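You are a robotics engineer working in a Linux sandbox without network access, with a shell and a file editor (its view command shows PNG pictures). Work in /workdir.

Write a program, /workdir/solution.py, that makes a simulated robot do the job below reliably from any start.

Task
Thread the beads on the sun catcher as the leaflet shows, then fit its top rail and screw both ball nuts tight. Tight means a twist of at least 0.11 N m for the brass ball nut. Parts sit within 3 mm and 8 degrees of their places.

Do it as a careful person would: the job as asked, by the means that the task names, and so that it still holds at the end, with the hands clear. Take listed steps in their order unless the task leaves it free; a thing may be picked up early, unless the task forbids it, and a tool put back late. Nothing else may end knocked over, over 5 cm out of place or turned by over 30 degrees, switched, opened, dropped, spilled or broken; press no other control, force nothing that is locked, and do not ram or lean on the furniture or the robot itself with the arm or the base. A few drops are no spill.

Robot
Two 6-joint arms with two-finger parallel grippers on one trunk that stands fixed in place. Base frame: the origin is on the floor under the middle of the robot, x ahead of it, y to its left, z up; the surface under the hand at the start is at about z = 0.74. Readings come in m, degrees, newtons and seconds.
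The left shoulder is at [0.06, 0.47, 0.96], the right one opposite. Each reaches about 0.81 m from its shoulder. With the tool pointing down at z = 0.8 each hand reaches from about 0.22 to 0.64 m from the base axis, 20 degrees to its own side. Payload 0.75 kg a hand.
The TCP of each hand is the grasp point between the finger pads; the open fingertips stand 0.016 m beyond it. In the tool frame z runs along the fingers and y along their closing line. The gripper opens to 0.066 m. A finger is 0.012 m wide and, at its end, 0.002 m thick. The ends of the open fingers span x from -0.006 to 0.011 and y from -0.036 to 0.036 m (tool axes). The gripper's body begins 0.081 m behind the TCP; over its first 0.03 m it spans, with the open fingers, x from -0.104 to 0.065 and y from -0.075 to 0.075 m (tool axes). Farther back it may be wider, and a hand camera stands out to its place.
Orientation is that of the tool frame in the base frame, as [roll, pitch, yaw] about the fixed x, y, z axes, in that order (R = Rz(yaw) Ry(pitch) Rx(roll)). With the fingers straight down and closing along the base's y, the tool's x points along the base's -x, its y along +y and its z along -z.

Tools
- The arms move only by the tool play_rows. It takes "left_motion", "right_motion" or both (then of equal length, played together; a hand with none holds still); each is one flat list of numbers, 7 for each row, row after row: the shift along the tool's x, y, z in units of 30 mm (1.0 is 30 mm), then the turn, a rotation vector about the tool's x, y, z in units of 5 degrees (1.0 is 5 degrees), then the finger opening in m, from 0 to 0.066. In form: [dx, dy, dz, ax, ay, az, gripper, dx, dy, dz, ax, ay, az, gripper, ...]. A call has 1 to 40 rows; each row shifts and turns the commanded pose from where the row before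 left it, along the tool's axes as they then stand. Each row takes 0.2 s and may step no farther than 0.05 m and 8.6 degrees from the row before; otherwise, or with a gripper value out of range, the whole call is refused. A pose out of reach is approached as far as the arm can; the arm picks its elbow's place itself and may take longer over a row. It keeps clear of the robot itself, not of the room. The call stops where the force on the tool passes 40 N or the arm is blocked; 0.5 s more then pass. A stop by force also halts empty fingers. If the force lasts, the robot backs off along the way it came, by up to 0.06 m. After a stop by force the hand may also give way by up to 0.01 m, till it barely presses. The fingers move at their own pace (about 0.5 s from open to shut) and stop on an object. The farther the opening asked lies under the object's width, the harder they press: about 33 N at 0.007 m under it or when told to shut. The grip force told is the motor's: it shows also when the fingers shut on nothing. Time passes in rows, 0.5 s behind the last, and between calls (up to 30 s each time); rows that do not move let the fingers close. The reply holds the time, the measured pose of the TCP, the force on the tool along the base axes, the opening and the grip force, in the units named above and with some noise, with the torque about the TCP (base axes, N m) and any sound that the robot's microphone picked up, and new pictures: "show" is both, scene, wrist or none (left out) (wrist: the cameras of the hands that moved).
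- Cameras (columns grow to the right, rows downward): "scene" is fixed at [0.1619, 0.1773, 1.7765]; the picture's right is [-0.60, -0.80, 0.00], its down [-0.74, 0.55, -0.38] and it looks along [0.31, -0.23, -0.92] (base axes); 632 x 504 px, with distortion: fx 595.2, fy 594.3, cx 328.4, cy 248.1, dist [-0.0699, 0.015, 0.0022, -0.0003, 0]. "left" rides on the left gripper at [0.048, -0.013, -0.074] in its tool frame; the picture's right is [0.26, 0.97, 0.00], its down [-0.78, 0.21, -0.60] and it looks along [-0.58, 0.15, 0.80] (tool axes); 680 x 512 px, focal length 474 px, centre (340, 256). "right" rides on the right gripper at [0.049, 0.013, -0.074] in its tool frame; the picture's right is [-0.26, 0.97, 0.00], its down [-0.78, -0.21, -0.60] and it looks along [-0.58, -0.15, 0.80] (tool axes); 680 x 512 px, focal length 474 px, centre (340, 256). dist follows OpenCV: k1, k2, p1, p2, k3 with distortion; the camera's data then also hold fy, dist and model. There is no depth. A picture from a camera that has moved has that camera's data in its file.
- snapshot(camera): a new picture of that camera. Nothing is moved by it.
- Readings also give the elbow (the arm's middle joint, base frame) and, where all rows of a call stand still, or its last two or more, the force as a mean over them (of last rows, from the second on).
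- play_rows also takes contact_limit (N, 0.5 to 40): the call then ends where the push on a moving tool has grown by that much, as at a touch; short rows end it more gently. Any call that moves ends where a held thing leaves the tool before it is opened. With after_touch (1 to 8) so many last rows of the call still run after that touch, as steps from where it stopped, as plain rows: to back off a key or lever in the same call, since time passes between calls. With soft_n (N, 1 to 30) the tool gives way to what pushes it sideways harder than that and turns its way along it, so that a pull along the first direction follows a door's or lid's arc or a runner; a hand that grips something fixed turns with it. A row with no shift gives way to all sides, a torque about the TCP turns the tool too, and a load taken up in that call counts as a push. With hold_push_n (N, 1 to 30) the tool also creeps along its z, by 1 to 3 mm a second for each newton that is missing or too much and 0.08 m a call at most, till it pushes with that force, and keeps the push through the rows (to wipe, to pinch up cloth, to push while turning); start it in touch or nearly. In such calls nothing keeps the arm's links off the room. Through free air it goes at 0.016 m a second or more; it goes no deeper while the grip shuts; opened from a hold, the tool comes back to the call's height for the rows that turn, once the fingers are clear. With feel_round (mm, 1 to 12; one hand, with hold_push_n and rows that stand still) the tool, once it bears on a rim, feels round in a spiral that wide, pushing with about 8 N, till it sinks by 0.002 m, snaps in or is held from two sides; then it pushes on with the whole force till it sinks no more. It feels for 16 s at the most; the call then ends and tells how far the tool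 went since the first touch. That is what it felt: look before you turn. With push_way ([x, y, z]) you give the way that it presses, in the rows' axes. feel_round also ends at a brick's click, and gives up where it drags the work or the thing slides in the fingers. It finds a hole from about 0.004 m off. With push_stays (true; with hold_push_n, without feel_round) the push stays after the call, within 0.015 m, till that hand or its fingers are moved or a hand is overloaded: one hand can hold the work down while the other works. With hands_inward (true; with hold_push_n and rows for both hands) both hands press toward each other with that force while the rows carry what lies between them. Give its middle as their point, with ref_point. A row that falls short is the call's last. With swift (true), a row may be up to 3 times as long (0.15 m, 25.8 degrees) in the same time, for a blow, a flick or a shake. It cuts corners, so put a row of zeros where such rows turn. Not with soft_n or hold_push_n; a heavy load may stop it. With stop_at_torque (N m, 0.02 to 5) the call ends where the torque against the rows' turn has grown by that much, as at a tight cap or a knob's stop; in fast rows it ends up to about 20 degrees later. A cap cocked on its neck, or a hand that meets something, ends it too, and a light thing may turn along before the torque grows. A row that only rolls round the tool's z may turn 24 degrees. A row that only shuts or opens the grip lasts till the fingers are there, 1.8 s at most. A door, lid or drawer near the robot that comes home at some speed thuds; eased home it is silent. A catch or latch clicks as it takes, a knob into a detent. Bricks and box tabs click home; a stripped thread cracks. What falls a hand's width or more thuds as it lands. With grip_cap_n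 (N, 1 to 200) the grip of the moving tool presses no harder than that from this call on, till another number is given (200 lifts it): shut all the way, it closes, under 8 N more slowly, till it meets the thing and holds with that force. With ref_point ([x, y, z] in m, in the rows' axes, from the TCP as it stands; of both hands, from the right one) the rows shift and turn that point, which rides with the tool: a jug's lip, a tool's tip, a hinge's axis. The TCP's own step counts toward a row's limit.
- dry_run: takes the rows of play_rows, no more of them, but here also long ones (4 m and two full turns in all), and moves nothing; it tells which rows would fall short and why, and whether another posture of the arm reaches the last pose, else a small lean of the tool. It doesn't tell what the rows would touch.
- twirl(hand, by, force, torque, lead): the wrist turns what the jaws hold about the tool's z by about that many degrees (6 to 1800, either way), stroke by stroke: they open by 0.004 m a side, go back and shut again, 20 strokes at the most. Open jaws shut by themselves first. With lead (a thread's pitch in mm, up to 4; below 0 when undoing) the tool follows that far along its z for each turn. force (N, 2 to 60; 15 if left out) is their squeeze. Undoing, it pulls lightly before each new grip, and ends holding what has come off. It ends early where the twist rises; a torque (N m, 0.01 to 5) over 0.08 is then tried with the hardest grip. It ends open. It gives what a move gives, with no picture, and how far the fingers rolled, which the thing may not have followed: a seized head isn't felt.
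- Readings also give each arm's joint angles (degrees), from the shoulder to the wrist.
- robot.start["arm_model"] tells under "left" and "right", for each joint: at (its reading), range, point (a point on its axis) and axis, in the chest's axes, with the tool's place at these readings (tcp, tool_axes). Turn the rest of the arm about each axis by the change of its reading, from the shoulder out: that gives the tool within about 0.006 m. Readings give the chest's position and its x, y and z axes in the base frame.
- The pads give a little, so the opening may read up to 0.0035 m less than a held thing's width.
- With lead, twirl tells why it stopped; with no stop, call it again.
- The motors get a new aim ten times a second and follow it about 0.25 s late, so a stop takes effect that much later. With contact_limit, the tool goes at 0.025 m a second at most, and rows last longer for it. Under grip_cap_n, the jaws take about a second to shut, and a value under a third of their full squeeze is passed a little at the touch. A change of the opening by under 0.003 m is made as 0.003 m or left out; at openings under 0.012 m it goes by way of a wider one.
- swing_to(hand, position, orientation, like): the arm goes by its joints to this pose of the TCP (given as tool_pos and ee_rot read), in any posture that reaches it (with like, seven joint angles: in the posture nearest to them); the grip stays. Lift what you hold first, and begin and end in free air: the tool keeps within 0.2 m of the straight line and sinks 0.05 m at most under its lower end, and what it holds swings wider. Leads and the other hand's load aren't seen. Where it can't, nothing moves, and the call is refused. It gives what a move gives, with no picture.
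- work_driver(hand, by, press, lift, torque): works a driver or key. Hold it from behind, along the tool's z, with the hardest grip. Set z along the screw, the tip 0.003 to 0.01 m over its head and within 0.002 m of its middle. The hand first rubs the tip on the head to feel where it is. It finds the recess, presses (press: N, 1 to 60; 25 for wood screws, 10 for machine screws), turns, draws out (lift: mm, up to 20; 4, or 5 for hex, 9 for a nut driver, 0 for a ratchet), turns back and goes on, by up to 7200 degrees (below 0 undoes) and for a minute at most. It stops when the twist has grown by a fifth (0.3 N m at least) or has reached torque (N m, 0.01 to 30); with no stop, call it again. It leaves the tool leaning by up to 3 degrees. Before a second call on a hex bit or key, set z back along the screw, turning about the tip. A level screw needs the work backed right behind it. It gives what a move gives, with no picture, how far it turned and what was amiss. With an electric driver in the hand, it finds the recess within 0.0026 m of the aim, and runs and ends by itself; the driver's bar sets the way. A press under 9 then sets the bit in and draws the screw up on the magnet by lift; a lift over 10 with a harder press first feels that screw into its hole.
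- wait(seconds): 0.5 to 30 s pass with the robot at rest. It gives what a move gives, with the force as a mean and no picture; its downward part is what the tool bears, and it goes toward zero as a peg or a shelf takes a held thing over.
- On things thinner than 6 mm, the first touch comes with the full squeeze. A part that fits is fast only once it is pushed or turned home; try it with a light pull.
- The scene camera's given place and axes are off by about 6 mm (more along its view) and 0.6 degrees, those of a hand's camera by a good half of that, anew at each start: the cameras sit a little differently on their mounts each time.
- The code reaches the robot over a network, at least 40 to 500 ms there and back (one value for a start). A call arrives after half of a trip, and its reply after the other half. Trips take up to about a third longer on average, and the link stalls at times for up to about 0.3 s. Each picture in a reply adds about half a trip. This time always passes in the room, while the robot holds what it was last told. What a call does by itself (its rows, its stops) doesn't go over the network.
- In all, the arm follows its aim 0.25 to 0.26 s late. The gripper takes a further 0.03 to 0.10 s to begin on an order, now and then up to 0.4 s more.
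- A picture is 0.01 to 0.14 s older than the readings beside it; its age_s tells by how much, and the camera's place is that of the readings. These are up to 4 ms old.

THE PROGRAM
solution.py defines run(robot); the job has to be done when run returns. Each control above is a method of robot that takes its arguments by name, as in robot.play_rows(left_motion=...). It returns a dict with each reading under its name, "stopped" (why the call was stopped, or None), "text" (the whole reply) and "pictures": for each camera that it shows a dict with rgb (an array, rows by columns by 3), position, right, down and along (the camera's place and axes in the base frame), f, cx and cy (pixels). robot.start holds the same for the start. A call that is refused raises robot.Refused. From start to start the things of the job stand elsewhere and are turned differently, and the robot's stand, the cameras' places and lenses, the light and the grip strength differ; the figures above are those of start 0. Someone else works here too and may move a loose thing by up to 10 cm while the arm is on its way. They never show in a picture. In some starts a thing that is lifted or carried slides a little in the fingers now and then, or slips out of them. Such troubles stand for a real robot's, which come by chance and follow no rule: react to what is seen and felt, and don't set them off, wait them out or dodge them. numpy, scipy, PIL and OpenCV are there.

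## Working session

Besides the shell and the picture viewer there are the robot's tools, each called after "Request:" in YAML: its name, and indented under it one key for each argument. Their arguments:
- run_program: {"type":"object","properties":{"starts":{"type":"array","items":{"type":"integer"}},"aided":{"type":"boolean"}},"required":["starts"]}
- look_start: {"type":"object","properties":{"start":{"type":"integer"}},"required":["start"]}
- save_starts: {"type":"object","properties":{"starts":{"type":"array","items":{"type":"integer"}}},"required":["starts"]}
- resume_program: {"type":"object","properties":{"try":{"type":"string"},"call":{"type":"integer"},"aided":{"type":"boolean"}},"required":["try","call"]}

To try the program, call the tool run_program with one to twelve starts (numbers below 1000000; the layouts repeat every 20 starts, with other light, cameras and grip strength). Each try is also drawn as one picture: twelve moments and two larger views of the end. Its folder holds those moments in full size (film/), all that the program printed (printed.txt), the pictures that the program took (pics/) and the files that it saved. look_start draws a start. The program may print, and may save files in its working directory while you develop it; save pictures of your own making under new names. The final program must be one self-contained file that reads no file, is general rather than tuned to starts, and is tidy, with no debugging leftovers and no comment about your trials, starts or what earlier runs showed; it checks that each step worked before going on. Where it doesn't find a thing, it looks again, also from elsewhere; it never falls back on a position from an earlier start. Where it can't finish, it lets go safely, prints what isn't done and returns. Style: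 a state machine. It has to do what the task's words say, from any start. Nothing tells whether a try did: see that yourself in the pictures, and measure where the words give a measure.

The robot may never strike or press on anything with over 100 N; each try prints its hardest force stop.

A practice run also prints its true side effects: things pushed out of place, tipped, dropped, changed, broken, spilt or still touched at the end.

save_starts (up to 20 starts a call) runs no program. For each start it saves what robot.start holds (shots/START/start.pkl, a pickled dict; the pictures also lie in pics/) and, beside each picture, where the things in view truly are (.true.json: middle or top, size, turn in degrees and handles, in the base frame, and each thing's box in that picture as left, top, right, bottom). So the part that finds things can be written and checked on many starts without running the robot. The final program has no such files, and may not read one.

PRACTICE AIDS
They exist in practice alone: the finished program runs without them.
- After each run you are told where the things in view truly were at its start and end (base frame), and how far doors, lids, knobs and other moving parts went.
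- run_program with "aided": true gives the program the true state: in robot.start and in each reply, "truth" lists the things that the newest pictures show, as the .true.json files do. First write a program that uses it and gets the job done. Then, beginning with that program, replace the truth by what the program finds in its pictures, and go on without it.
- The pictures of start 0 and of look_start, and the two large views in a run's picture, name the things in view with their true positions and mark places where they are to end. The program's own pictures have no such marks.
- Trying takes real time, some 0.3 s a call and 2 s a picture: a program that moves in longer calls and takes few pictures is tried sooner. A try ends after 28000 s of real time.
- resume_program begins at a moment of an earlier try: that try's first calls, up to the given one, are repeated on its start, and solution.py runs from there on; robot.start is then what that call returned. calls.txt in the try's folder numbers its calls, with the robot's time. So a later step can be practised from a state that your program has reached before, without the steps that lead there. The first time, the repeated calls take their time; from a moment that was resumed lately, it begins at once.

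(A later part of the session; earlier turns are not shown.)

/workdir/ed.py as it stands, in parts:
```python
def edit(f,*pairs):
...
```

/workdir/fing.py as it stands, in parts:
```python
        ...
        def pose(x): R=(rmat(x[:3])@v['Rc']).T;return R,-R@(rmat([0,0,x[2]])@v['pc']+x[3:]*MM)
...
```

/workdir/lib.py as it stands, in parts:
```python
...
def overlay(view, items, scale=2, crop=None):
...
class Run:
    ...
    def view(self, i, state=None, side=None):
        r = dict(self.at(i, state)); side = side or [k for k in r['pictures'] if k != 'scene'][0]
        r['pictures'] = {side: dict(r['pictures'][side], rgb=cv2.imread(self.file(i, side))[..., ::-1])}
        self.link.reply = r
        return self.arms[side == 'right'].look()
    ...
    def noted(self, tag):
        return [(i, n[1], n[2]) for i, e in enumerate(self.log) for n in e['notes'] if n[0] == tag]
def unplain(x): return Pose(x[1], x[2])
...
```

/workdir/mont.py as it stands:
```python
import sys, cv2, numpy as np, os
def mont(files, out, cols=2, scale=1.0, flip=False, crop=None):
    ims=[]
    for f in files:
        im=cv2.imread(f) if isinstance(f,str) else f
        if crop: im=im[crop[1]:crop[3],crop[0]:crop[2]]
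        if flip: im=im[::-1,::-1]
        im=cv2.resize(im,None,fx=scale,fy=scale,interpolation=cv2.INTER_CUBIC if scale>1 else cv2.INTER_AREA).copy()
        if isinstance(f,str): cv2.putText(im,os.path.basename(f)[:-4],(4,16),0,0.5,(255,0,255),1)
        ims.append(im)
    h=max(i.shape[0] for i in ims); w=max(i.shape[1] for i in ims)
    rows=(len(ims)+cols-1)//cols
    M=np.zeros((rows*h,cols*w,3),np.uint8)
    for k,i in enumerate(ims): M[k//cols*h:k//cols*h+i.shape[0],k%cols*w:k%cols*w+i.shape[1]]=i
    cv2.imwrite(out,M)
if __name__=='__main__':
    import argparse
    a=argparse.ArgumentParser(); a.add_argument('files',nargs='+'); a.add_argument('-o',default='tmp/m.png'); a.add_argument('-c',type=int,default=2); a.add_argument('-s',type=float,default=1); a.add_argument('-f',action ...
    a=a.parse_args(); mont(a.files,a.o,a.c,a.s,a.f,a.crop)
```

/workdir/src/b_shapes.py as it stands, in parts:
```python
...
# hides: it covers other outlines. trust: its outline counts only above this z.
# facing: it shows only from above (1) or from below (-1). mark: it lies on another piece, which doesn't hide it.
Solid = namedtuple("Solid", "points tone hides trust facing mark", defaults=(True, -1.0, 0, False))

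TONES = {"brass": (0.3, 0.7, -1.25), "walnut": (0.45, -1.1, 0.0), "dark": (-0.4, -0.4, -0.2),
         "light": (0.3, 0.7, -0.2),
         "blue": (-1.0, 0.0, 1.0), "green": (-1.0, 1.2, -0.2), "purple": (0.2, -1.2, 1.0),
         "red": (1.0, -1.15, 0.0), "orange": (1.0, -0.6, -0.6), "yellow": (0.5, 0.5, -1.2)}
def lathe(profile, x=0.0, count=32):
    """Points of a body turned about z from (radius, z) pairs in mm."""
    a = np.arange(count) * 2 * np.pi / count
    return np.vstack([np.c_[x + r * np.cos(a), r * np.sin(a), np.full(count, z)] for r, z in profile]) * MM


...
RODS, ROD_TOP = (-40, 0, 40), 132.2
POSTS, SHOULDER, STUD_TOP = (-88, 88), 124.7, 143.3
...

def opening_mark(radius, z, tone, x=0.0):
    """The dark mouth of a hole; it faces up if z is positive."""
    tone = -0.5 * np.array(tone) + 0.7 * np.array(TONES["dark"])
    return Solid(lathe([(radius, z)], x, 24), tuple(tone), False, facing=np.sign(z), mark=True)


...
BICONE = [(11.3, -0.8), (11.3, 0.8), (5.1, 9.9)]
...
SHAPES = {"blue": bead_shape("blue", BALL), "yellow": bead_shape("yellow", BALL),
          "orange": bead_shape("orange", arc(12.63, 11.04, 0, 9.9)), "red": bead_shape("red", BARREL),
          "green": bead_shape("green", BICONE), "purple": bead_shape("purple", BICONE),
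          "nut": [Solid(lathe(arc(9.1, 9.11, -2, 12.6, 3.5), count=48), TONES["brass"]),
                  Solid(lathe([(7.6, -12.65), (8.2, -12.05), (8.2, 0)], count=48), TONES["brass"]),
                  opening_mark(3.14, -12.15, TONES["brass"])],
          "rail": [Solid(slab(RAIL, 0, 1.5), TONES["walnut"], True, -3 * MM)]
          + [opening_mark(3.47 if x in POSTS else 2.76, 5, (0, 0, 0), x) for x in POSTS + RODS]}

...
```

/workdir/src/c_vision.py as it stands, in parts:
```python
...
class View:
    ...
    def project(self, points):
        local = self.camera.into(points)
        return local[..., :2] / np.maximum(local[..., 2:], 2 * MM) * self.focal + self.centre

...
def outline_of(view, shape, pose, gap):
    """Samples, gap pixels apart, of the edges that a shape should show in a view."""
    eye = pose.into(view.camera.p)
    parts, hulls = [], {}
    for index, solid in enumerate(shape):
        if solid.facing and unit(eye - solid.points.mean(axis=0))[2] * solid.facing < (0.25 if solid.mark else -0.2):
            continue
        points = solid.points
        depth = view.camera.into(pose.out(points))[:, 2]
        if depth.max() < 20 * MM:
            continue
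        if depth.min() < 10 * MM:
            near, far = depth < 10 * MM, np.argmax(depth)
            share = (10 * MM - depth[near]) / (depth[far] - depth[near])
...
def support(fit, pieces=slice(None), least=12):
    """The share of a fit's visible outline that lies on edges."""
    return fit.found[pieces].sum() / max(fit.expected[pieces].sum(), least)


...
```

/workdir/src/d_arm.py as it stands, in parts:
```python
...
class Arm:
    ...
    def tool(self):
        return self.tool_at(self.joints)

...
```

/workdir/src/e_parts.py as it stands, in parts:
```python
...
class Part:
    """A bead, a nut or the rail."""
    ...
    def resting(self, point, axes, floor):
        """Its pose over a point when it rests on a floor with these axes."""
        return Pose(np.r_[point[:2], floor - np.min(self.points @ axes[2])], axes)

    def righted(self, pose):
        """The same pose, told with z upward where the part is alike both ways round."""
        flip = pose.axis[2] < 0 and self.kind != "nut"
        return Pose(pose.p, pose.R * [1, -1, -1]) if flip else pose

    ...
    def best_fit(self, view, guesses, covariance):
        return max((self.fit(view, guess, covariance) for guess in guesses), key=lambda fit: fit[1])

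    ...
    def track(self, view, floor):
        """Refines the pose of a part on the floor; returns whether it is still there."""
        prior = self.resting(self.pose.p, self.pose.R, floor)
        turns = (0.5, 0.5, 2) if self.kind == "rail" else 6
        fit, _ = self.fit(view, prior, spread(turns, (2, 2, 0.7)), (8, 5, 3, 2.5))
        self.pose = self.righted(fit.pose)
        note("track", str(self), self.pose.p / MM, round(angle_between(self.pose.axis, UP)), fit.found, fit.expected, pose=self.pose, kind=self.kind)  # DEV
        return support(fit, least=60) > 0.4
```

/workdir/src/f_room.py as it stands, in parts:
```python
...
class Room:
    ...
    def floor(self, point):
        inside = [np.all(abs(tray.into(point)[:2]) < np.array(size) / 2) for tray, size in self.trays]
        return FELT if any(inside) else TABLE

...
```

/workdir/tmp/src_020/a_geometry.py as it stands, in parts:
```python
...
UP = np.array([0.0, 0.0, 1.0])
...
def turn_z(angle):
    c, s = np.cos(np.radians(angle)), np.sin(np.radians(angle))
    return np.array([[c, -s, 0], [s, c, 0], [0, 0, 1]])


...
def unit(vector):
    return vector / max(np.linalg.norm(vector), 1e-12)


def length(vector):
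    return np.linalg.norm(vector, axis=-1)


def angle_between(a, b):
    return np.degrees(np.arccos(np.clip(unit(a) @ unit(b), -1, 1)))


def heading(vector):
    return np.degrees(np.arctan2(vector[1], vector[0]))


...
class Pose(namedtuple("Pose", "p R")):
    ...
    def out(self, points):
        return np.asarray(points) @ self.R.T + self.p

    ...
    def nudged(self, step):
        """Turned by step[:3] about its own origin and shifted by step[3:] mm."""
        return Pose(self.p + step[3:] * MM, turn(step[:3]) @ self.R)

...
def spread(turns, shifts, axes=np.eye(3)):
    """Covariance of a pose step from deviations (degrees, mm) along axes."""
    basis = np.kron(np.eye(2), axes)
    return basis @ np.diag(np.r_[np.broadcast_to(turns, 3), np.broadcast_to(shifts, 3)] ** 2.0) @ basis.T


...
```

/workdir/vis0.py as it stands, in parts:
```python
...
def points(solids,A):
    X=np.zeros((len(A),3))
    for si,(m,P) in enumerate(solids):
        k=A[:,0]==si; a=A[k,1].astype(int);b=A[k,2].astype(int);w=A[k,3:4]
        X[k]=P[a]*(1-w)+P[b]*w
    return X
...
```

```bash
cd /workdir; for s in 0 5 8; do echo == $s; grep " over \| touch \| in \| felt\| started\| mounting\|TROUBLE\|state thread\|state start_nut" runs/021_start$s/notes.txt | cut -c1-130 | head -48; done
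```

```text
== 0
[81 182s] mounting 14.689 [(-49.632, -25, 0.036), (97.066, -25, 0.036)]
[93 200s] state thread 93
[108 232s] over [ 0.   -0.21  4.24] lean 0.115
[109 234s] touch [ 0.61 -0.17 -1.2 ] [0.3, 0.7, 1.4]
[110 235s] in [ 0.64  0.35 -0.77] 4.233 [0.1, 0.9, 1.6]
[123 257s] over [ 0.22 -0.7   4.14] lean 0.559
[124 259s] touch [ 0.77 -0.28 -0.68] [0.9, 1.9, 2.8]
[125 260s] in [ 0.71 -0.31 -0.64] 0.709 [-0.3, 1.6, 3.6]
[137 282s] over [-0.2   0.04  2.69] lean 0.379
[138 283s] touch [0.83 0.06 0.45] [1.1, -0.7, 0.9]
[139 284s] in [ 1.01 -0.06  0.65] 0.205 [0.6, -0.6, 0.7]
[146 296s] over [ 0.4  -0.07  2.22] lean 0.554
[147 297s] touch [ 0.49 -0.49 -1.27] [0.8, -0.4, 0.9]
[148 298s] in [ 0.04 -0.52 -1.54] 1.035 [-0.2, 0.2, 1.3]
[157 313s] over [ 0.41 -0.14  2.61] lean 0.260
[158 314s] touch [ 0.26 -0.06 -2.9 ] [-0.1, -0.5, 2.1]
[160 317s] in [  0.53  -0.18 -12.07] 0.095 [0.7, 0.3, 1.7]
[164 335s] mounting 17.5 [(-145.796, -25, 0.035), (-191.347, -25, 0.035)]
[172 357s] state thread 172
[180 374s] over [0.24 0.53 2.09] lean 0.434
[181 375s] touch [ 1.18  0.43 -0.62] [-0.6, 0.2, 1.5]
[182 376s] in [ 1.06  0.39 -0.61] 0.717 [-0.5, 0.1, 2.0]
[193 394s] over [-0.04  0.04  2.01] lean 0.622
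[194 395s] touch [ 0.22  0.13 -1.87] [-0.7, -0.6, 1.1]
[195 396s] in [ 0.35 -0.02 -2.01] 0.579 [-0.1, -0.7, 0.9]
[206 413s] over [-0.48  0.22  1.45] lean 0.734
[207 415s] touch [-0.22  0.52 -3.25] [0.3, -0.5, 1.2]
[209 417s] in [-0.43  0.25 -9.95] 0.392 [-1.2, -1.3, 1.1]
[213 433s] mounting 28.899 [(81.165, -30, 0.035), (95.758, -30, 0.035)]
[221 455s] state thread 221
[234 481s] over [-0.31  0.62  3.43] lean 0.806
[235 483s] touch [ 0.34  0.45 -1.27] [1.2, -1.5, 0.6]
[236 484s] in [-0.16  0.77 -2.57] 2.241 [0.8, -1.1, 0.5]
[248 506s] over [-0.24  0.97  4.34] lean 0.643
[254 515s] over [-0.02 -0.46  3.23] lean 2.546
[255 517s] touch [-0.04 -0.8  -1.27] [1.0, -1.5, 0.5]
[256 518s] in [ 0.16 -0.75 -1.54] 2.437 [0.6, -0.4, 0.4]
[263 529s] over [0.17 0.33 1.61] lean 1.096
[264 531s] touch [ 0.68  0.21 -2.4 ] [0.7, -0.3, 0.6]
[266 533s] in [  0.64   0.18 -10.78] 1.710 [-1.1, -0.5, 1.1]
[271 552s] mounting 8.867 [(90.210, 0, 0.036), (93.286, 0, 0.036)]
[286 580s] over [-88.17   0.18 145.93  87.83   0.77 145.45] [0.25 0.79]
[287 582s] touch [-87.85   0.06 139.71  88.15   0.87 138.86] [0.2, 0.7, 0.9]
[293 596s] mounting 11.028 [(9.725, 0, 0.032), (139.387, 0, 0.032)]
[310 640s] mounting 10.361 [(15.522, 0, 0.032), (139.387, 0, 0.032)]
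[324 677s] mounting 10.361 [(14.647, 0, 0.032), (139.387, 0, 0.032)]
[335 696s] state start_nut 335
[344 713s] felt -0.735 [-0.5, 0.1, 10.7]
== 5
[74 152s] mounting 6.637 [(7.756, -25, 0.036), (-15.490, -25, 0.036)]
[81 162s] state thread 81
[87 176s] over [-0.14  0.01  2.34] lean 0.681
[88 177s] touch [-0.86 -0.19 -4.26] [0.0, 1.2, 1.1]
[90 179s] in [ -0.22  -0.49 -10.65] 0.784 [0.2, 0.0, 0.9]
[95 192s] mounting 9.5 [(-39.358, -25, 0.035), (56.665, -25, 0.035)]
[104 205s] state thread 104
[112 220s] over [ 1.13 -2.34  5.35] lean 10.294
[123 237s] over [-1.22  1.49  0.93] lean 9.333
[133 249s] over [ 0.33 -0.76  5.79] lean 1.684
[134 251s] touch [ 0.74 -0.81  0.03] [1.4, 1.0, 3.3]
[135 252s] in [ 1.19 -0.47  0.13] 3.737 [1.5, 1.2, 2.9]
[142 262s] over [-0.39  0.28  4.1 ] lean 2.104
[143 264s] touch [0.86 0.22 1.13] [0.5, -0.1, 0.6]
[144 264s] in [0.8  0.94 1.15] 4.376 [0.7, -1.0, 1.5]
[157 284s] over [ 0.2  -0.49  4.68] lean 0.586
[158 286s] touch [-0.37 -0.66 -3.99] [-0.3, 0.5, 1.9]
[160 287s] in [  0.43  -0.34 -11.28] 2.342 [0.4, 1.2, 2.0]
[164 300s] mounting 18.807 [(-74.853, -25, 0.035), (-219.442, -25, 0.035)]
[172 311s] state thread 172
[183 335s] over [-0.32  0.17  2.81] lean 1.393
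[184 336s] touch [ 1.05 -0.08  0.28] [0.9, -0.7, 0.7]
[185 337s] in [ 0.98  0.03 -0.2 ] 1.725 [1.1, -1.0, 1.1]
[199 359s] over [ 3.28 -0.98  3.35] lean 1.476
[207 372s] over [0.29 0.42 4.19] lean 1.694
[208 373s] touch [1.39 0.06 0.45] [0.3, -0.8, 1.3]
[209 374s] in [1.42 0.24 0.1 ] 1.689 [1.2, 0.4, 1.7]
[224 398s] over [0.31 0.24 4.17] lean 1.464
[225 400s] touch [ 1.03  0.23 -0.06] [0.1, -0.4, 1.5]
[226 401s] in [ 0.73  0.24 -1.78] 1.836 [0.2, -1.1, 2.1]
[235 414s] over [ 0.24 -0.05  3.18] lean 0.090
[236 416s] touch [ 1.26 -0.21  0.04] [0.6, -0.6, 1.6]
[237 417s] in [ 1.    0.06 -0.3 ] 0.303 [1.7, 0.5, 1.6]
[252 440s] over [-0.27 -0.06  3.35] lean 2.001
[253 442s] touch [ 0.21 -0.38 -2.09] [1.2, -0.7, 1.1]
[255 444s] in [ 0.63 -0.1  -9.93] 1.412 [-0.3, 1.3, 0.8]
[260 462s] mounting 28.046 [(-90.100, 0, 0.036), (-28.007, 0, 0.036)]
[273 485s] over [-88.13  -0.1  147.25  87.86  -0.59 147.67] [0.17 0.61]
[274 487s] touch [-88.02   0.17 136.67  87.98  -0.22 137.07] [0.1, 0.6, 0.9]
[280 500s] mounting 5.333 [(24.264, 0, 0.032), (144.991, 0, 0.032)]
[288 515s] stopped stopped in row 4 (right hand): the held thing left the tool; the commanded pose is now the measured one
[288 515s] TROUBLE the nut didn't come up
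[308 562s] mounting 6.012 [(13.639, 0, 0.032), (144.986, 0, 0.032)]
[321 595s] mounting 5.333 [(9.298, 0, 0.032), (144.986, 0, 0.032)]
[328 606s] state start_nut 328
[336 621s] felt -0.819 [-0.6, 0.5, 10.0]
[343 630s] over [ 0.42 -0.06  4.46] lean 4.405
[344 631s] TROUBLE the nut has turned in the fingers
== 8
[69 160s] mounting 13.006 [(-8.397, -25, 0.036), (-202.338, -25, 0.036)]
[76 172s] state thread 76
[85 193s] over [-0.39 -0.15  2.83] lean 0.368
[86 194s] touch [ 0.1  -0.34 -1.76] [0.9, -1.1, 0.9]
[87 195s] in [ 0.47 -0.16 -2.6 ] 0.242 [0.0, -1.3, 1.1]
[95 208s] over [-0.68 -0.33  1.29] lean 0.702
[96 210s] touch [ 0.76 -0.6  -0.22] [-0.4, -0.1, 0.5]
[97 210s] in [ 0.68 -0.39 -0.48] 0.339 [0.5, -0.6, 0.2]
[107 225s] over [ 0.9  -0.03  4.82] lean 0.122
[109 228s] over [-0.18 -0.11  2.34] lean 0.283
[110 230s] touch [-0.26 -0.34 -2.24] [0.4, 0.0, 1.0]
[112 232s] in [ -0.45  -0.25 -11.46] 0.478 [0.6, 0.4, 0.5]
[116 245s] mounting 9.5 [(-32.386, -25, 0.035), (54.991, -25, 0.035)]
[123 257s] state thread 123
[130 273s] over [-0.16  0.29  3.67] lean 1.983
[131 275s] touch [ 0.07  0.3  -3.72] [0.2, -1.0, 0.3]
[133 277s] in [ -0.67  -0.34 -11.89] 1.737 [0.7, 0.0, 0.6]
[137 291s] mounting 17.874 [(20.930, -25, 0.035), (100.064, -25, 0.035)]
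[144 303s] state thread 144
[155 326s] over [-0.4  -0.03  2.53] lean 0.548
[156 328s] touch [-0.14 -0.16 -1.08] [-1.0, 0.2, 1.6]
[157 329s] in [ 0.41 -0.06 -1.38] 0.335 [-0.3, -1.1, 0.7]
[171 352s] over [ 0.87 -0.87  4.31] lean 0.901
[174 357s] over [-0.06 -0.43  2.05] lean 1.067
[175 359s] touch [1.48 0.13 0.63] [0.5, -0.6, 1.0]
[176 360s] in [ 1.41 -0.02  0.32] 1.334 [-0.1, 1.1, 0.8]
[182 369s] over [0.28 0.56 0.87] lean 0.529
[183 370s] touch [ 0.88  0.83 -1.66] [0.3, -0.8, 1.6]
[184 371s] in [ 0.45  0.56 -3.24] 0.622 [1.2, -0.1, 1.5]
[200 398s] over [-0.25 -0.72  2.85] lean 0.295
[201 399s] touch [ 1.03 -0.52  0.84] [0.4, 0.9, 1.0]
[202 400s] in [1.35 0.11 0.47] 0.697 [0.6, 0.3, 1.7]
[218 426s] over [ 0.85 -1.39  4.17] lean 0.842
[221 432s] over [ 0.1  -0.12  2.99] lean 1.269
[222 433s] touch [ 0.78  0.5  -1.26] [0.3, -0.5, 0.4]
[223 434s] in [ 0.96  0.31 -1.64] 1.335 [1.2, -0.2, 1.7]
[240 462s] over [ 1.11 -0.39  3.53] lean 0.965
[249 477s] over [0.05 0.19 3.92] lean 1.122
[250 479s] touch [ 0.74  0.41 -0.71] [0.4, -0.2, 2.2]
[251 480s] in [ 0.79  0.64 -1.1 ] 1.346 [-0.4, 0.2, 0.8]
[259 492s] over [-0.82  0.35  1.08] lean 0.378
[260 494s] touch [ 0.2   0.04 -0.81] [0.3, 0.2, 1.0]
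[261 495s] in [-0.03  0.32 -1.12] 0.989 [-0.2, -0.5, 1.1]
[267 504s] over [ 0.65 -0.29  1.83] lean 0.575
[268 506s] touch [ 0.94 -0.24 -4.  ] [-0.2, -0.4, 0.9]
[270 508s] in [  0.6    0.36 -11.47] 0.786 [0.0, 0.0, 0.8]
[277 531s] mounting 9.363 [(89.989, 0, 0.036), (-15.761, 0, 0.036)]
[292 562s] over [ 88.3    0.14 145.74 -87.7   -0.18 146.14] [0.33 0.36]
```

```bash
cd /workdir && sed -n '/^\[95 192/,/^\[160 /p' runs/021_start5/notes.txt | grep "held\|grasp\|track" | cut -c1-200; cat > t13.py <<'EOF'
from lib import *
import sys
ims=[]
for name,idx in (('021_start5',(103,105,112,123,144)),('021_start0',(108,110,234,254,266))):
    R=Run(name)
    H={i:d for i,w,d in R.noted('held')}
    for i in idx:
        if i not in H: i=min(H,key=lambda k:abs(k-i))
        d=H[i]; v=R.view(i); pose=unplain(d['pose'])
        ims.append(overlay(v,[(SHAPES[d['kind']],pose)],2,(v.project(pose.p),90)))
        T=[t for t in R.log[i]['reply']['truth'] if 'bead' in t['name']]
        t=min(T,key=lambda t:length(np.array(t['centre'])-pose.p))
        print(i,t['tilt'], round(angle_between(pose.axis,UP),1), (pose.p-t['centre'])*1000)
cv2.imwrite('tmp/a.png',np.vstack([np.hstack(ims[:5]),np.hstack(ims[5:])]))
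EOF
python t13.py
```

```text
[95 192s] track blue bead [396.34 194.26 754.93] 1 [62. 10.  0.] [80 20  0]
[101 200s] track blue bead [396.05 194.18 754.93] 6 [68.  8.  0.] [94 24  0]
[102 201s] grasp blue bead (-39.358, -25, 0.035) at [4.27 0.26 8.51] left -1.579
[104 205s] held blue bead 20.2 [ 1.98 -0.5   0.34  0.13 -0.    0.06] [ 4.4  -0.    8.58] [47. 13.  0.] [76 30  0] 39 4
[105 211s] held blue bead 20.2 [-0.06 -0.19 -0.09 -0.1   0.01 -0.13] [4.3  0.01 8.45] [47. 11.  0.] [74 30  0] 39 10
[106 213s] held blue bead 20.2 [ 0.22 -0.56 -0.02 -0.05 -0.04 -0.06] [ 4.26 -0.03  8.4 ] [42. 11.  0.] [75 31  0] 39 22 SLID [-0.95 -5.84 -0.04  0.01 -0.08 -0.18] [47. 16.  0.]
[112 220s] held blue bead 20.2 [-0.26  0.31 -0.04  0.05  0.08 -0.05] [ 4.36 -0.    8.21] [42. 12.  0.] [75 31  0] 39 17 SLID [-2.72 10.33 -1.89  0.28  0.07 -0.38] [47. 15.  0.]
[123 237s] held blue bead 20.2 [ 0.19 -0.33  0.06 -0.06 -0.08 -0.01] [ 4.53 -0.08  7.88] [45.  5.  0.] [76 31  0] 39 34 SLID [-0.84 -9.09 -0.67 -1.52 -0.02  2.68] [40. 19.  0.]
[133 249s] held blue bead 20.2 [-0.21  1.19 -0.09  0.06 -0.02  0.01] [ 3.13 -0.05 10.57] [31. 16.  0.] [75 30  0] 39 16 SLID [-1.35  1.24 -0.4   1.37  0.   -2.49] [40. 17.  0.]
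[135 252s] held blue bead 20.2 [-0.56  2.08 -0.11  0.01 -0.02 -0.05] [ 4.45 -0.04  8.03] [44. 18.  0.] [75 31  0] 39 21 SLID [-1.35  2.27  0.78  0.11 -0.01 -0.21] [48. 23.  0.]
[137 255s] held blue bead 20.2 [ 1.16  1.23  0.43  0.01 -0.02 -0.05] [ 4.57 -0.05  7.82] [47. 16.  0.] [75 31  0] 39 12
[142 262s] held blue bead 20.2 [-1.24 -0.71 -0.51 -0.03 -0.05  0.01] [ 4.54 -0.11  7.83] [35. 17.  0.] [76 31  0] 39 6
[144 264s] held blue bead 20.2 [ 0.18 -0.71 -0.21 -0.04 -0.04 -0.03] [ 4.5  -0.14  7.8 ] [42. 15.  0.] [76 31  0] 39 20 SLID [ 1.13 -3.45  1.84  0.03  0.01 -0.12] [47. 19.  0.]
[146 267s] held blue bead 20.2 [-0.34 -0.02  0.51  0.09 -0.01 -0.14] [ 4.26 -0.03  8.3 ] [49. 17.  0.] [76 31  0] 39 -2
[157 284s] held blue bead 20.2 [-0.29  0.69 -0.14  0.06  0.03  0.01] [4.33 0.01 8.32] [38. 17.  0.] [76 31  0] 39 12
[160 287s] held blue bead 20.2 [-1.27  1.24 -0.58  0.04  0.02 -0.05] [4.37 0.03 8.27] [44. 24.  0.] [76 31  0] 39 -6
104 2 8.8 [ 0.23  0.35 -0.42]
105 7 0.6 [ 1.41  0.89 -0.04]
112 7 0.6 [1.46 0.67 0.39]
123 7 0.6 [0.75 0.35 0.35]
144 2 2.0 [ 1.16 -0.18  0.65]
108 4 0.1 [-0.26  0.01 -1.2 ]
110 4 0.2 [-0.08  0.52 -1.9 ]
234 3 0.8 [-0.2   0.91 -1.2 ]
254 2 1.0 [ 0.    0.29 -1.57]
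266 3 1.7 [ 0.51  0.21 -1.65]
```

View /workdir/tmp/a.png

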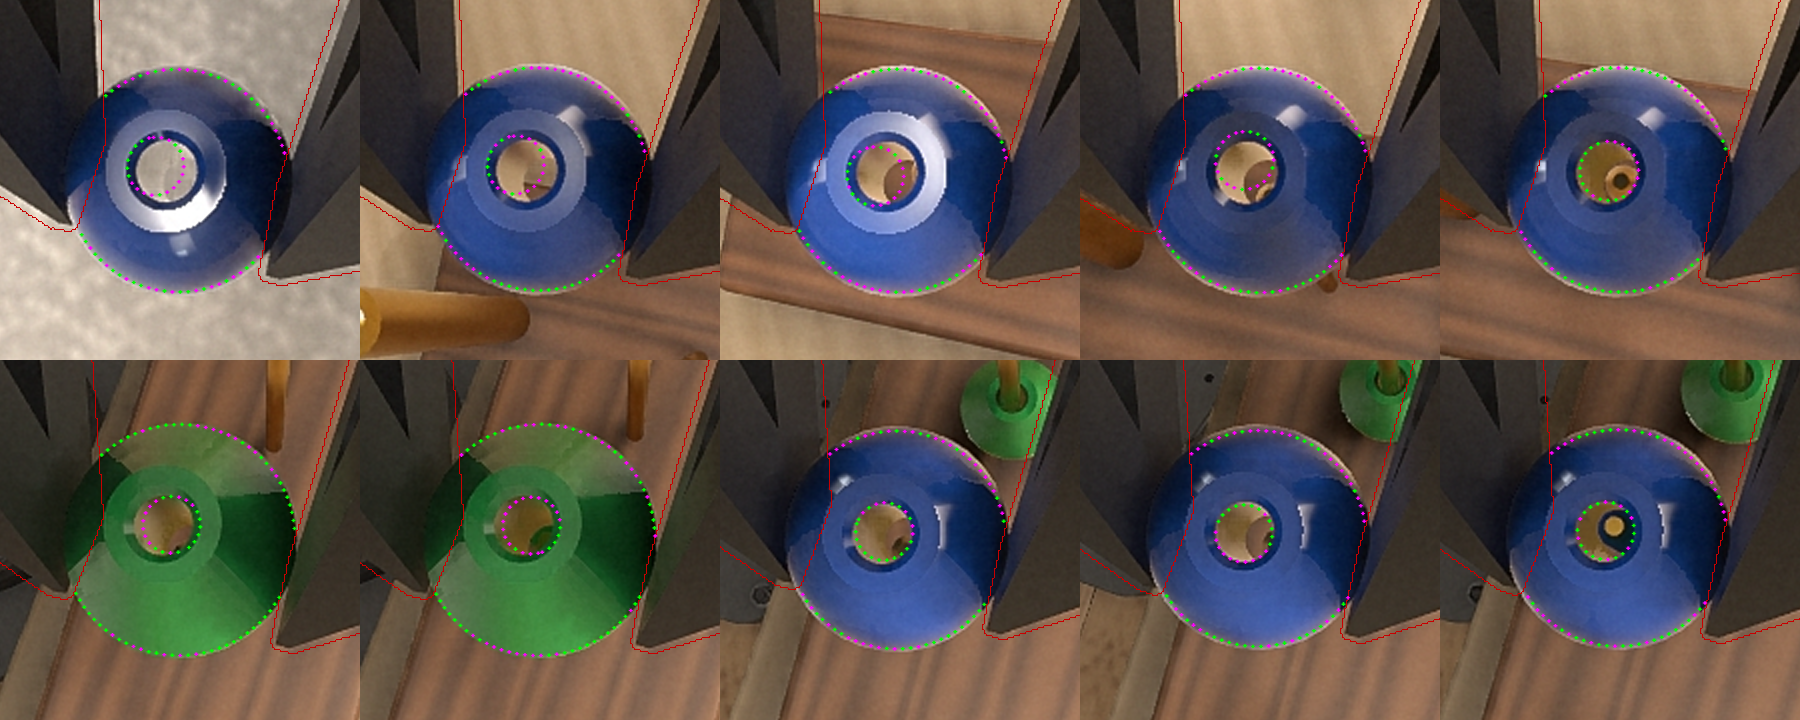

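```bash
cd /workdir && python - <<'EOF'
from ed import edit
edit('b_shapes.py',
 ('''# facing: it shows only from above (1) or from below (-1). mark: it lies on another piece, which doesn't hide it.
Solid = namedtuple("Solid", "points tone hides trust facing mark", defaults=(True, -1.0, 0, False))''',
  '''# sight: it shows only while the z of the direction to the eye is between these.
# mark: it lies on another piece, which doesn't hide it.
Solid = namedtuple("Solid", "points tone hides trust sight mark", defaults=(True, -1.0, (-2, 2), False))'''),
 (("def opening_mark","def arc"),'''def hole_marks(radius, z, tone, x=0.0):
    """A hole's mouth, facing up if z is positive. It is dark, but seen straight down its wall may mirror the floor."""
    tone, dark = np.array(tone), np.array(TONES["dark"])
    looks = [(0.7 * dark - 0.5 * tone, (0.25, 0.94)), (-tone if tone.any() else dark, (0.94, 2))]
    return [Solid(lathe([(radius, z)], x, 24), tuple(look), False, sight=sorted(np.sign(z) * np.array(sight)), mark=True)
            for look, sight in looks]


def bead_shape(colour, profile):
    """A bead about its middle, from the profile of its upper half. A bicone's far half only mirrors the floor."""
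    tone, halves = TONES[colour], [lathe([(r, side * z) for r, z in profile], count=48) for side in (1, -1)]
    body = ([Solid(half, tone, False, sight=sight) for half, sight in zip(halves, ((-0.2, 2), (-2, 0.2)))]
            if profile is BICONE else [Solid(np.vstack(halves), tone)])
    return body + hole_marks(2.56, 9.1, tone) + hole_marks(2.56, -9.1, tone)


'''),
 ('''                  opening_mark(3.14, -12.15, TONES["brass"])],''','''                  *hole_marks(3.14, -12.15, TONES["brass"])],'''),
 ('''[opening_mark(3.47 if x in POSTS else 2.76, 5, (0, 0, 0), x) for x in POSTS + RODS]}''','''[mark for x in POSTS + RODS for mark in hole_marks(3.47 if x in POSTS else 2.76, 5, (0, 0, 0), x)]}'''))
edit('c_vision.py',
 ("        if solid.facing and unit(eye - solid.points.mean(axis=0))[2] * solid.facing < (0.25 if solid.mark else -0.2):","        if not solid.sight[0] < unit(eye - solid.points.mean(axis=0))[2] <= solid.sight[1]:"))
edit('e_parts.py',
 ('''        prior = self.resting(self.pose.p, self.pose.R, floor)
        turns = (0.5, 0.5, 2) if self.kind == "rail" else 6
''','''        axes, turns = self.pose.R, 6
        if angle_between(self.righted(self.pose).axis, UP) < 14:
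            axes, turns = turn_z(heading(axes[:, 0])), (0.3, 0.3, 2)
        prior = self.resting(self.pose.p, axes, floor)
'''))
EOF
cat > t13.py <<'EOF'
from lib import *
import sys
ims=[]
for name in ('021_start5','021_start0','021_start8'):
    R=Run(name); out=[]
    for i,w,d in R.noted('held'):
        if d['kind'] in('rail','nut'): continue
        v=R.view(i); pose=unplain(d['pose']); part=Part(d['kind'],pose)
        gs=[pose.nudged(np.r_[a,b,0,0,0,0]) for a in(-8,0,8) for b in (-8,0,8)]
        fit,m=part.best_fit(v,gs,spread(5,(1.5,.5,1.5),v.tool.R))
        T=[t for t in R.log[i]['reply']['truth'] if 'bead' in t['name']]
        t=min(T,key=lambda t:length(np.array(t['centre'])-pose.p))
        out.append(f"{i}{d['kind'][0]}:{t['tilt']}/{angle_between(fit.pose.axis,UP):.1f}({support(fit,~part.holes):.1f},{support(fit,part.holes):.1f})")
    print(name,' '.join(out))
EOF
python t13.py
```

```text
021_start5 81g:1/2.1(0.8,0.5) 82g:5/4.5(0.7,1.0) 83g:5/4.9(0.9,0.9) 87g:1/0.9(0.8,0.9) 90g:1/0.3(0.8,0.8) 104b:2/2.4(0.6,0.6) 105b:7/7.3(0.5,0.8) 106b:7/7.4(0.6,0.7) 112b:7/7.4(0.5,0.9) 123b:7/8.0(0.6,0.5) 133b:3/2.8(0.4,0.7) 135b:3/3.0(0.4,0.9) 137b:1/1.9(0.7,0.6) 142b:3/2.8(0.5,0.6) 144b:2/3.5(0.6,0.8) 146b:2/2.9(0.6,0.8) 157b:2/2.6(0.5,0.8) 160b:2/1.8(0.6,0.7) 172b:1/0.9(0.6,0.7) 173b:7/6.9(0.5,0.8) 174b:1/1.2(0.7,1.0) 183b:1/1.3(0.5,1.0) 185b:1/1.4(0.6,1.0) 187b:2/1.7(0.6,1.0) 199b:1/0.9(0.6,0.9) 207b:1/1.0(0.5,0.9) 209b:1/1.3(0.6,0.9) 211b:2/1.8(0.6,1.0) 224b:1/1.2(0.5,0.9) 226b:1/2.0(0.5,0.9) 228b:2/2.2(0.7,0.9) 235b:1/0.4(0.6,1.0) 237b:1/0.2(0.6,0.8) 239b:2/1.5(0.6,1.0) 252b:3/2.5(0.5,0.9) 255b:2/1.1(0.6,0.7)
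021_start0 93g:2/1.8(0.9,0.8) 94g:5/4.7(0.7,0.9) 95g:4/4.6(0.9,0.7) 108g:4/4.0(0.9,0.9) 110g:4/4.4(0.9,0.9) 112g:1/2.4(0.9,0.8) 123g:2/1.7(0.8,0.9) 125g:1/1.4(0.8,0.9) 127g:2/2.2(0.8,0.9) 137g:0/0.6(0.8,0.8) 139g:0/0.3(0.8,0.8) 141g:2/1.8(0.8,0.8) 146g:2/1.9(0.8,0.9) 148g:2/1.6(0.8,0.8) 150g:2/2.1(0.9,0.9) 157g:0/0.4(0.8,0.8) 160g:0/0.5(0.8,0.7) 172b:2/3.0(0.7,0.6) 173b:5/4.7(0.8,0.8) 174b:2/1.8(0.7,0.9) 180b:0/0.5(0.7,0.9) 182b:0/0.7(0.7,0.8) 184b:1/1.1(0.7,0.9) 193b:1/0.9(0.7,0.8) 195b:1/0.4(0.7,0.9) 197b:1/1.2(0.7,0.8) 206b:1/0.9(0.7,0.8) 209b:1/0.4(0.8,0.8) 221b:2/2.4(0.6,0.7) 222b:5/5.5(0.5,0.8) 223b:3/2.4(0.5,0.8) 234b:3/3.5(0.5,0.8) 236b:2/2.7(0.5,0.7) 238b:3/1.9(0.5,0.8) 248b:2/1.3(0.5,0.8) 254b:2/1.6(0.5,0.8) 256b:2/1.3(0.6,0.8) 258b:3/3.0(0.5,0.8) 263b:3/3.8(0.6,0.7) 266b:3/2.9(0.5,0.8)
021_start8 76g:2/2.4(0.8,0.6) 77g:6/5.6(1.0,0.6) 78g:1/1.2(0.8,0.8) 85g:1/0.8(0.9,0.7) 87g:0/0.4(0.8,0.9) 89g:2/1.7(0.9,0.8) 95g:1/0.4(0.8,0.8) 97g:0/0.4(0.8,0.9) 99g:1/0.8(0.8,0.9) 107g:0/0.5(0.8,0.9) 109g:0/0.6(0.8,0.9) 112g:0/0.3(0.9,0.8) 123b:3/3.7(0.6,0.6) 124b:5/4.0(0.5,0.8) 125b:2/2.1(0.6,0.8) 130b:2/2.2(0.5,0.8) 133b:2/3.0(0.5,0.7) 144b:3/4.2(0.7,0.5) 145b:7/6.8(0.6,0.8) 146b:2/2.5(0.6,0.6) 155b:2/0.6(0.6,0.7) 157b:1/1.0(0.6,0.7) 159b:3/2.2(0.6,0.7) 171b:2/1.0(0.7,0.5) 174b:2/0.8(0.6,0.6) 176b:2/0.8(0.6,0.6) 178b:3/3.2(0.6,0.7) 182b:2/0.7(0.6,0.7) 184b:2/1.4(0.6,0.6) 186b:2/2.4(0.6,0.9) 200b:2/1.6(0.7,0.5) 202b:1/0.6(0.6,0.6) 204b:3/3.0(0.6,0.7) 218b:2/0.9(0.6,0.5) 221b:2/1.9(0.5,0.8) 223b:2/0.5(0.6,0.7) 225b:3/1.9(0.6,0.7) 240b:2/1.6(0.5,0.7) 249b:2/0.5(0.6,0.6) 251b:2/1.1(0.6,0.6) 253b:3/3.2(0.6,0.7) 259b:2/1.3(0.7,0.7) 261b:2/0.1(0.6,0.7) 263b:3/1.6(0.6,0.7) 267b:2/1.1(0.6,0.7) 270b:2/0.2(0.6,0.7)
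```

```bash
cd /workdir && sed -n '/^\[293 /,$p' runs/021_start0/notes.txt | grep -v " frame \| hover " | cut -c1-170 | head -150
```

```text
[293 596s] track nut [ 383.98 -353.83  749.12] 84 [22. 32.  0.] [39 40  0]
[293 596s] mounting 11.028 [(9.725, 0, 0.032), (139.387, 0, 0.032)]
[293 596s] state regrasp 293
[293 596s] regrasp 15.697 ((27.593, 10, 0.032), array([ 0.45, -0.36,  0.75]), 165.142, 9.999)
[294 600s] track nut [ 383.67 -353.98  749.55] 84 [32. 33.  0.] [41 40  0]
[302 613s] track nut [ 383.53 -353.97  749.49] 85 [37. 40.  0.] [54 50  0]
[303 615s] grasp nut (27.593, 10, 0.032) at [ 2.94 -0.59  8.76] left -1.317
[305 618s] held nut 17.3 [-0.1  -0.42 -0.13 -0.12  0.04 -0.14] [2.82 0.04 8.63] [1. 2. 0.] [38 33  0] 39 74 SLID [ 2.83 -3.23 11.41 -1.96 -0.01  0.34] [21. 31.  0.]
[306 627s] held nut 17.3 [ 0.05 -0.01  0.34 -0.04  0.01 -0.03] [0.95 0.   9.07] [23. 37.  0.] [30 40  0] 1 -3
[307 628s] put nut left 0.990 lean 87.374
[309 632s] state fetch 309
[310 640s] track nut [ 448.45 -362.11  753.93] 87 [33. 38.  0.] [39 45  0]
[310 640s] mounting 10.361 [(15.522, 0, 0.032), (139.387, 0, 0.032)]
[310 640s] state regrasp 310
[310 640s] regrasp 19.360 ((-10.179, -32, 0.032), array([ 0.46, -0.36,  0.76]), -15.396, 50.0)
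[311 645s] track nut [ 448.42 -361.7   753.99] 84 [32. 33.  0.] [39 44  0]
[316 653s] track nut [ 448.31 -361.95  754.34] 86 [33. 49.  0.] [47 53  0]
[317 654s] grasp nut (-10.179, -32, 0.032) at [2.64 2.27 7.22] left -1.871
[319 658s] held nut 17.1 [-0.18  0.7   0.67  0.22  0.    0.32] [2.86 0.   7.53] [24. 33.  0.] [37 41  0] 1 0
[320 665s] held nut 17.1 [ 0.56 -0.77 -0.69  0.12  0.04  0.18] [2.97 0.05 7.71] [15. 32.  0.] [36 42  0] 39 8
[321 667s] put nut left 0.544 lean 3.520
[323 671s] state fetch 323
[324 677s] track nut [ 462.54 -364.79  757.94] 2 [47. 18.  0.] [57 24  0]
[324 677s] mounting 10.361 [(14.647, 0, 0.032), (139.387, 0, 0.032)]
[332 691s] track nut [ 462.14 -364.4   757.93] 2 [41. 31.  0.] [60 34  0]
[333 692s] grasp nut (14.647, 0, 0.032) at [1.37 1.19 7.59] left -0.905
[335 696s] held nut 16.8 [ 0.89 -1.02  0.07 -0.05 -0.02 -0.06] [ 1.32 -0.02  7.53] [19. 26.  0.] [36 31  0] 1 8
[335 696s] state start_nut 335
[336 702s] held nut 16.8 [-0.16 -0.17  0.03 -0.04  0.01 -0.02] [ 1.29 -0.01  7.51] [23. 30.  0.] [36 32  0] 1 -2
[337 704s] held nut 16.8 [ 0.17 -0.04  0.01 -0.01 -0.02 -0.03] [ 1.27 -0.03  7.48] [21. 29.  0.] [37 31  0] 1 2
[344 713s] felt -0.735 [-0.5, 0.1, 10.7]
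[355 729s] held nut 16.6 [-0.09  0.21 -0.02 -0.1  -0.01 -0.11] [1.58 0.08 6.63] [13. 27.  0.] [36 31  0] 39 6
[355 729s] over [-0.1  -0.52  1.72] lean 0.549
[356 731s] touch [ 0.22 -0.09 -2.79] [-0.6, 1.2, 2.5]
[357 732s] held nut 16.6 [ 0.16  0.52 -0.03 -0.05  0.01 -0.02] [1.52 0.09 6.61] [18. 29.  0.] [35 31  0] 1 0
[357 732s] in [ 0.36 -0.53 -2.59] 0.820 [0.4, 0.6, 4.1]
[358 735s] started [ 0.29  2.05 -3.46] [-0.4, -1.2, 3.1]
[361 740s] state check 361
[362 745s] check [342.78 -86.09 -87.28] [ 0.01  0.01 -0.   -0.44 -0.12 -1.67] [16. 22.  0.] [23 23  0] absent: [0. 5. 0.]
[362 745s] state choose 362
[362 745s] chosen Step(kind='nut', x=88, z=153.950) right [ 0.5  -0.29  0.75]
[362 745s] state fetch 362
[363 749s] track nut [ 501.29 -291.8   754.46] 83 [30. 36.  0.] [38 42  0]
[363 749s] mounting 5.333 [(21.989, 0, 0.032), (125.889, 0, 0.032)]
[363 749s] state regrasp 363
[363 749s] regrasp 17.907 ((93.885, -32, 0.032), array([ 0.46, -0.32,  0.76]), -9.584, 49.999)
[364 755s] track nut [ 501.29 -292.06  754.17] 84 [30. 37.  0.] [38 44  0]
[369 762s] track nut [ 501.53 -292.43  754.46] 84 [35. 36.  0.] [48 54  0]
[370 764s] grasp nut (93.885, -32, 0.032) at [ 4.04 -0.01  8.5 ] left -1.429
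[372 768s] held nut 17.1 [ 0.53 -0.4  -0.64 -0.18  0.09 -0.  ] [3.86 0.09 8.5 ] [21. 34.  0.] [35 44  0] 1 4
[373 776s] held nut 17.1 [ 0.06  0.18 -0.01  0.02  0.    0.04] [3.87 0.1  8.54] [15. 35.  0.] [35 44  0] 39 2
[374 778s] put nut left 0.879 lean 2.392
[376 781s] state fetch 376
[377 788s] track nut [ 461.34 -321.07  757.95] 3 [49. 16.  0.] [55 24  0]
[377 788s] mounting 5.333 [(20.359, 0, 0.032), (125.889, 0, 0.032)]
[381 794s] track nut [ 461.11 -321.28  757.95] 2 [42. 26.  0.] [59 33  0]
[382 796s] grasp nut (20.359, 0, 0.032) at [ 1.65 -0.28  8.02] left -0.476
[384 799s] held nut 17.0 [ 1.   -1.42 -0.02  0.05 -0.01  0.02] [ 1.7  -0.01  8.03] [18. 30.  0.] [36 32  0] 1 -8
[384 799s] state start_nut 384
[385 805s] held nut 17.0 [-0.19  0.31 -0.    0.04 -0.01  0.04] [ 1.74 -0.02  8.07] [19. 28.  0.] [36 32  0] 1 0
[386 807s] held nut 17.0 [-0.04 -0.12 -0.02 -0.   -0.01 -0.01] [ 1.74 -0.03  8.07] [14. 23.  0.] [36 32  0] 39 8
[391 814s] felt -1.084 [-1.3, -1.1, 12.6]
[400 827s] held nut 16.5 [ 0.3  -0.13 -0.05 -0.23  0.   -0.23] [2.11 0.14 6.73] [ 7. 26.  0.] [35 30  0] 39 2
[400 827s] over [ 0.8  -0.42  2.18] lean 0.486
[403 832s] held nut 16.5 [ 0.    0.31  0.02 -0.03  0.   -0.04] [2.08 0.14 6.69] [10. 22.  0.] [35 30  0] 39 8
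[403 832s] over [-0.28  0.37  4.06] lean 0.543
[404 834s] touch [ 0.49 -0.32 -2.28] [-0.7, -1.6, 11.3]
[405 835s] held nut 16.5 [-0.34  0.39  0.07 -0.05 -0.07 -0.13] [2.02 0.07 6.56] [12. 27.  0.] [33 30  0] 39 8
[405 835s] in [ 0.    0.12 -2.06] 0.481 [-1.0, -1.1, 11.7]
[406 839s] started [ 0.95  1.62 -3.34] [-1.4, -0.6, 8.0]
[409 843s] state check 409
[410 849s] check [343.31 -85.81 -87.08] [-0.08  0.15  0.   -0.34  0.03 -0.84] [15. 23.  0.] [27 25  0] absent: [0. 2. 0.]
[410 849s] state choose 410
[410 849s] state run_down 410
[411 852s] nut [-0.33 -0.2   6.6 ] in tool [-1.28 -5.85 52.95] [36. 23.  0.] [63 26  0]
[417 861s] nut [1.25 0.05 6.47] in tool [0.79 0.62 9.21] [27. 37.  0.] [66 40  0]
[420 870s] stroke None 144.914 [-0.04, 0.02, 0.05] 0.017
[422 875s] nut [1.46 0.01 5.75] in tool [ 1.1  -1.01  8.16] [33. 33.  0.] [67 41  0]
[425 884s] stroke None 144.603 [0.02, -0.08, 0.05] 0.017
[427 890s] nut [ 1.24 -0.11  5.07] in tool [ 1.08 -0.01  8.4 ] [38. 34.  0.] [68 41  0]
[429 898s] stroke None 144.747 [0.02, 0.02, 0.05] 0.017
[431 904s] nut [ 1.96 -0.6   4.3 ] in tool [ 1.28 -0.12  8.48] [32. 37.  0.] [67 41  0]
[433 912s] stroke None 144.918 [0.05, -0.03, 0.05] 0.017
[435 918s] nut [ 1.5  -1.32  3.63] in tool [-0.05  0.98  8.98] [34. 32.  0.] [66 40  0]
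[438 928s] stroke None 144.820 [0.06, 0.01, 0.04] 0.017
[440 933s] nut [ 1.52 -1.88  2.96] in tool [ 1.02 -0.4   9.02] [31. 38.  0.] [68 41  0]
[443 942s] stroke None 144.383 [0.01, -0.12, 0.08] 0.017
[445 948s] nut [ 1.68 -1.83  2.28] in tool [ 1.1  -0.02  9.28] [37. 34.  0.] [66 40  0]
[448 956s] stopped stopped in row 12 (right hand): the torque grew by the amount asked; the commanded pose is now the measured one
[449 957s] stroke stopped in row 12 (right hand): the torque grew by the amoun 61.852 [-0.09, 0.08, 0.03] 0.016
[449 957s] state tighten 449
[451 960s] nut [ 7.94 -4.32  1.83] in tool [ 5.61 -3.55 13.76] [42. 34.  0.] [69 38  0]
[454 966s] nut [ 8.08 -4.84  1.78] in tool [ 4.3  -0.27 12.45] [38. 28.  0.] [68 39  0]
[457 971s] nut [ 8.15 -4.93  1.76] in tool [1.94 0.72 9.14] [46. 34.  0.] [67 41  0]
[460 976s] nut [ 8.16 -4.99  1.72] in tool [ 0.95 -0.03  7.66] [46. 33.  0.] [65 41  0]
[473 994s] tight 0.053 [0.05 0.06 0.1  0.2  0.2  0.1  0.13 0.12 0.18 0.19 0.21]
[476 999s] state check 476
[477 1001s] check [348.56 -90.42 -86.27] [-0.05  0.08 -0.   -0.13  0.12  0.01] [21. 22.  0.] [27 24  0] absent: [0. 2. 0.]
[477 1001s] state choose 477
[477 1001s] state run_down 477
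[478 1004s] nut [-0.51 -1.11  6.56] in tool [-1.06  2.85 59.6 ] [34. 19.  0.] [60 24  0]
[484 1014s] nut [0.95 0.15 6.44] in tool [ 2.51 -1.25 15.3 ] [37. 35.  0.] [71 37  0]
[487 1019s] nut [1.35 0.05 6.38] in tool [0.9  0.13 9.29] [37. 39.  0.] [69 39  0]
[490 1028s] stroke None 144.354 [0.02, -0.03, 0.08] 0.017
[492 1033s] nut [1.46 0.23 5.69] in tool [ 0.9  -0.93  8.28] [32. 36.  0.] [69 40  0]
[495 1042s] stroke None 144.296 [0.05, -0.15, 0.05] 0.017
[497 1047s] nut [2.21 0.11 4.94] in tool [ 1.15 -0.01  8.3 ] [39. 35.  0.] [71 40  0]
[499 1056s] stroke None 144.243 [0.03, -0.04, 0.08] 0.017
[501 1061s] nut [2.81 0.12 4.21] in tool [1.46 0.74 8.34] [34. 34.  0.] [71 40  0]
[504 1071s] stroke None 144.396 [0.03, -0.02, 0.05] 0.017
[506 1076s] nut [2.13 0.14 3.54] in tool [0.43 0.31 8.73] [38. 34.  0.] [70 40  0]
[508 1084s] stroke None 144.111 [0.03, -0.15, 0.06] 0.017
[510 1090s] nut [ 1.87 -0.18  2.85] in tool [ 0.8  -0.36  9.04] [34. 36.  0.] [70 39  0]
[512 1098s] stroke None 144.196 [0.08, -0.04, 0.05] 0.017
[514 1104s] nut [ 2.97 -0.11  2.25] in tool [0.31 0.87 9.49] [29. 35.  0.] [70 39  0]
[517 1114s] stopped stopped in row 15 (right hand): the held thing left the tool; the commanded pose is now the measured one
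[518 1115s] stroke stopped in row 15 (right hand): the held thing left the tool 144.621 [0.04, -0.06, -0.01] 0.0
[518 1115s] state tighten 518
[520 1120s] TROUBLE the nut isn't to be seen on its stud
[520 1120s] state recover 520
[527 1138s] state recover 527
[532 1152s] state survey 532
[545 1181s] surveyed 12 []
[545 1181s] state place_frame 545
[545 1181s] state choose 545
[546 1184s] state run_down 546
[547 1188s] nut [-0.7  -1.49  1.66] in tool [ 3.52  2.22 62.89] [30. 23.  0.] [62 24  0]
[554 1199s] nut [ 1.3  -0.24  1.65] in tool [ 0.99 -0.38 13.67] [33. 32.  0.] [68 37  0]
[557 1204s] nut [ 1.49 -0.32  1.57] in tool [ 0.83 -0.33 10.21] [31. 33.  0.] [66 39  0]
[560 1209s] stopped stopped in row 3 (right hand): the torque grew by the amount asked; the commanded pose is now the measured one
[561 1210s] stroke stopped in row 3 (right hand): the torque grew by the amount -134.821 [0.11, -0.12, -0.03] 0.016
[561 1210s] state tighten 561
[564 1216s] nut [-3.61 -2.23  1.55] in tool [-0.12  3.05  8.4 ] [44. 35.  0.] [64 41  0]
[567 1221s] nut [-3.36 -2.42  1.48] in tool [-0.27  1.08  6.57] [40. 38.  0.] [62 42  0]
[581 1241s] not tight 0.06 [0.07 0.05 0.14 0.15 0.14 0.17 0.13 0.06 0.1  0.1  0.04 0.03]
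[584 1246s] nut [-2.37  0.2   1.58] in tool [-2.03 -3.98  6.53] [43. 32.  0.] [62 42  0]
[587 1252s] nut [-2.48  0.57  1.54] in tool [ 1.05 -1.04 10.21] [43. 27.  0.] [62 41  0]
[597 1266s] tight 0.06 [0.13 0.15 0.12 0.07 0.1  0.08 0.2  0.22]
[600 1270s] state check 600
[601 1273s] check [337.94 -99.68 -91.11] [ 0.1   0.01 -0.   -0.23  0.1  -0.2 ] [14. 19.  0.] [21 22  0] absent: [2. 2. 0.]
[601 1273s] state choose 601
[601 1273s] state finish 601
```

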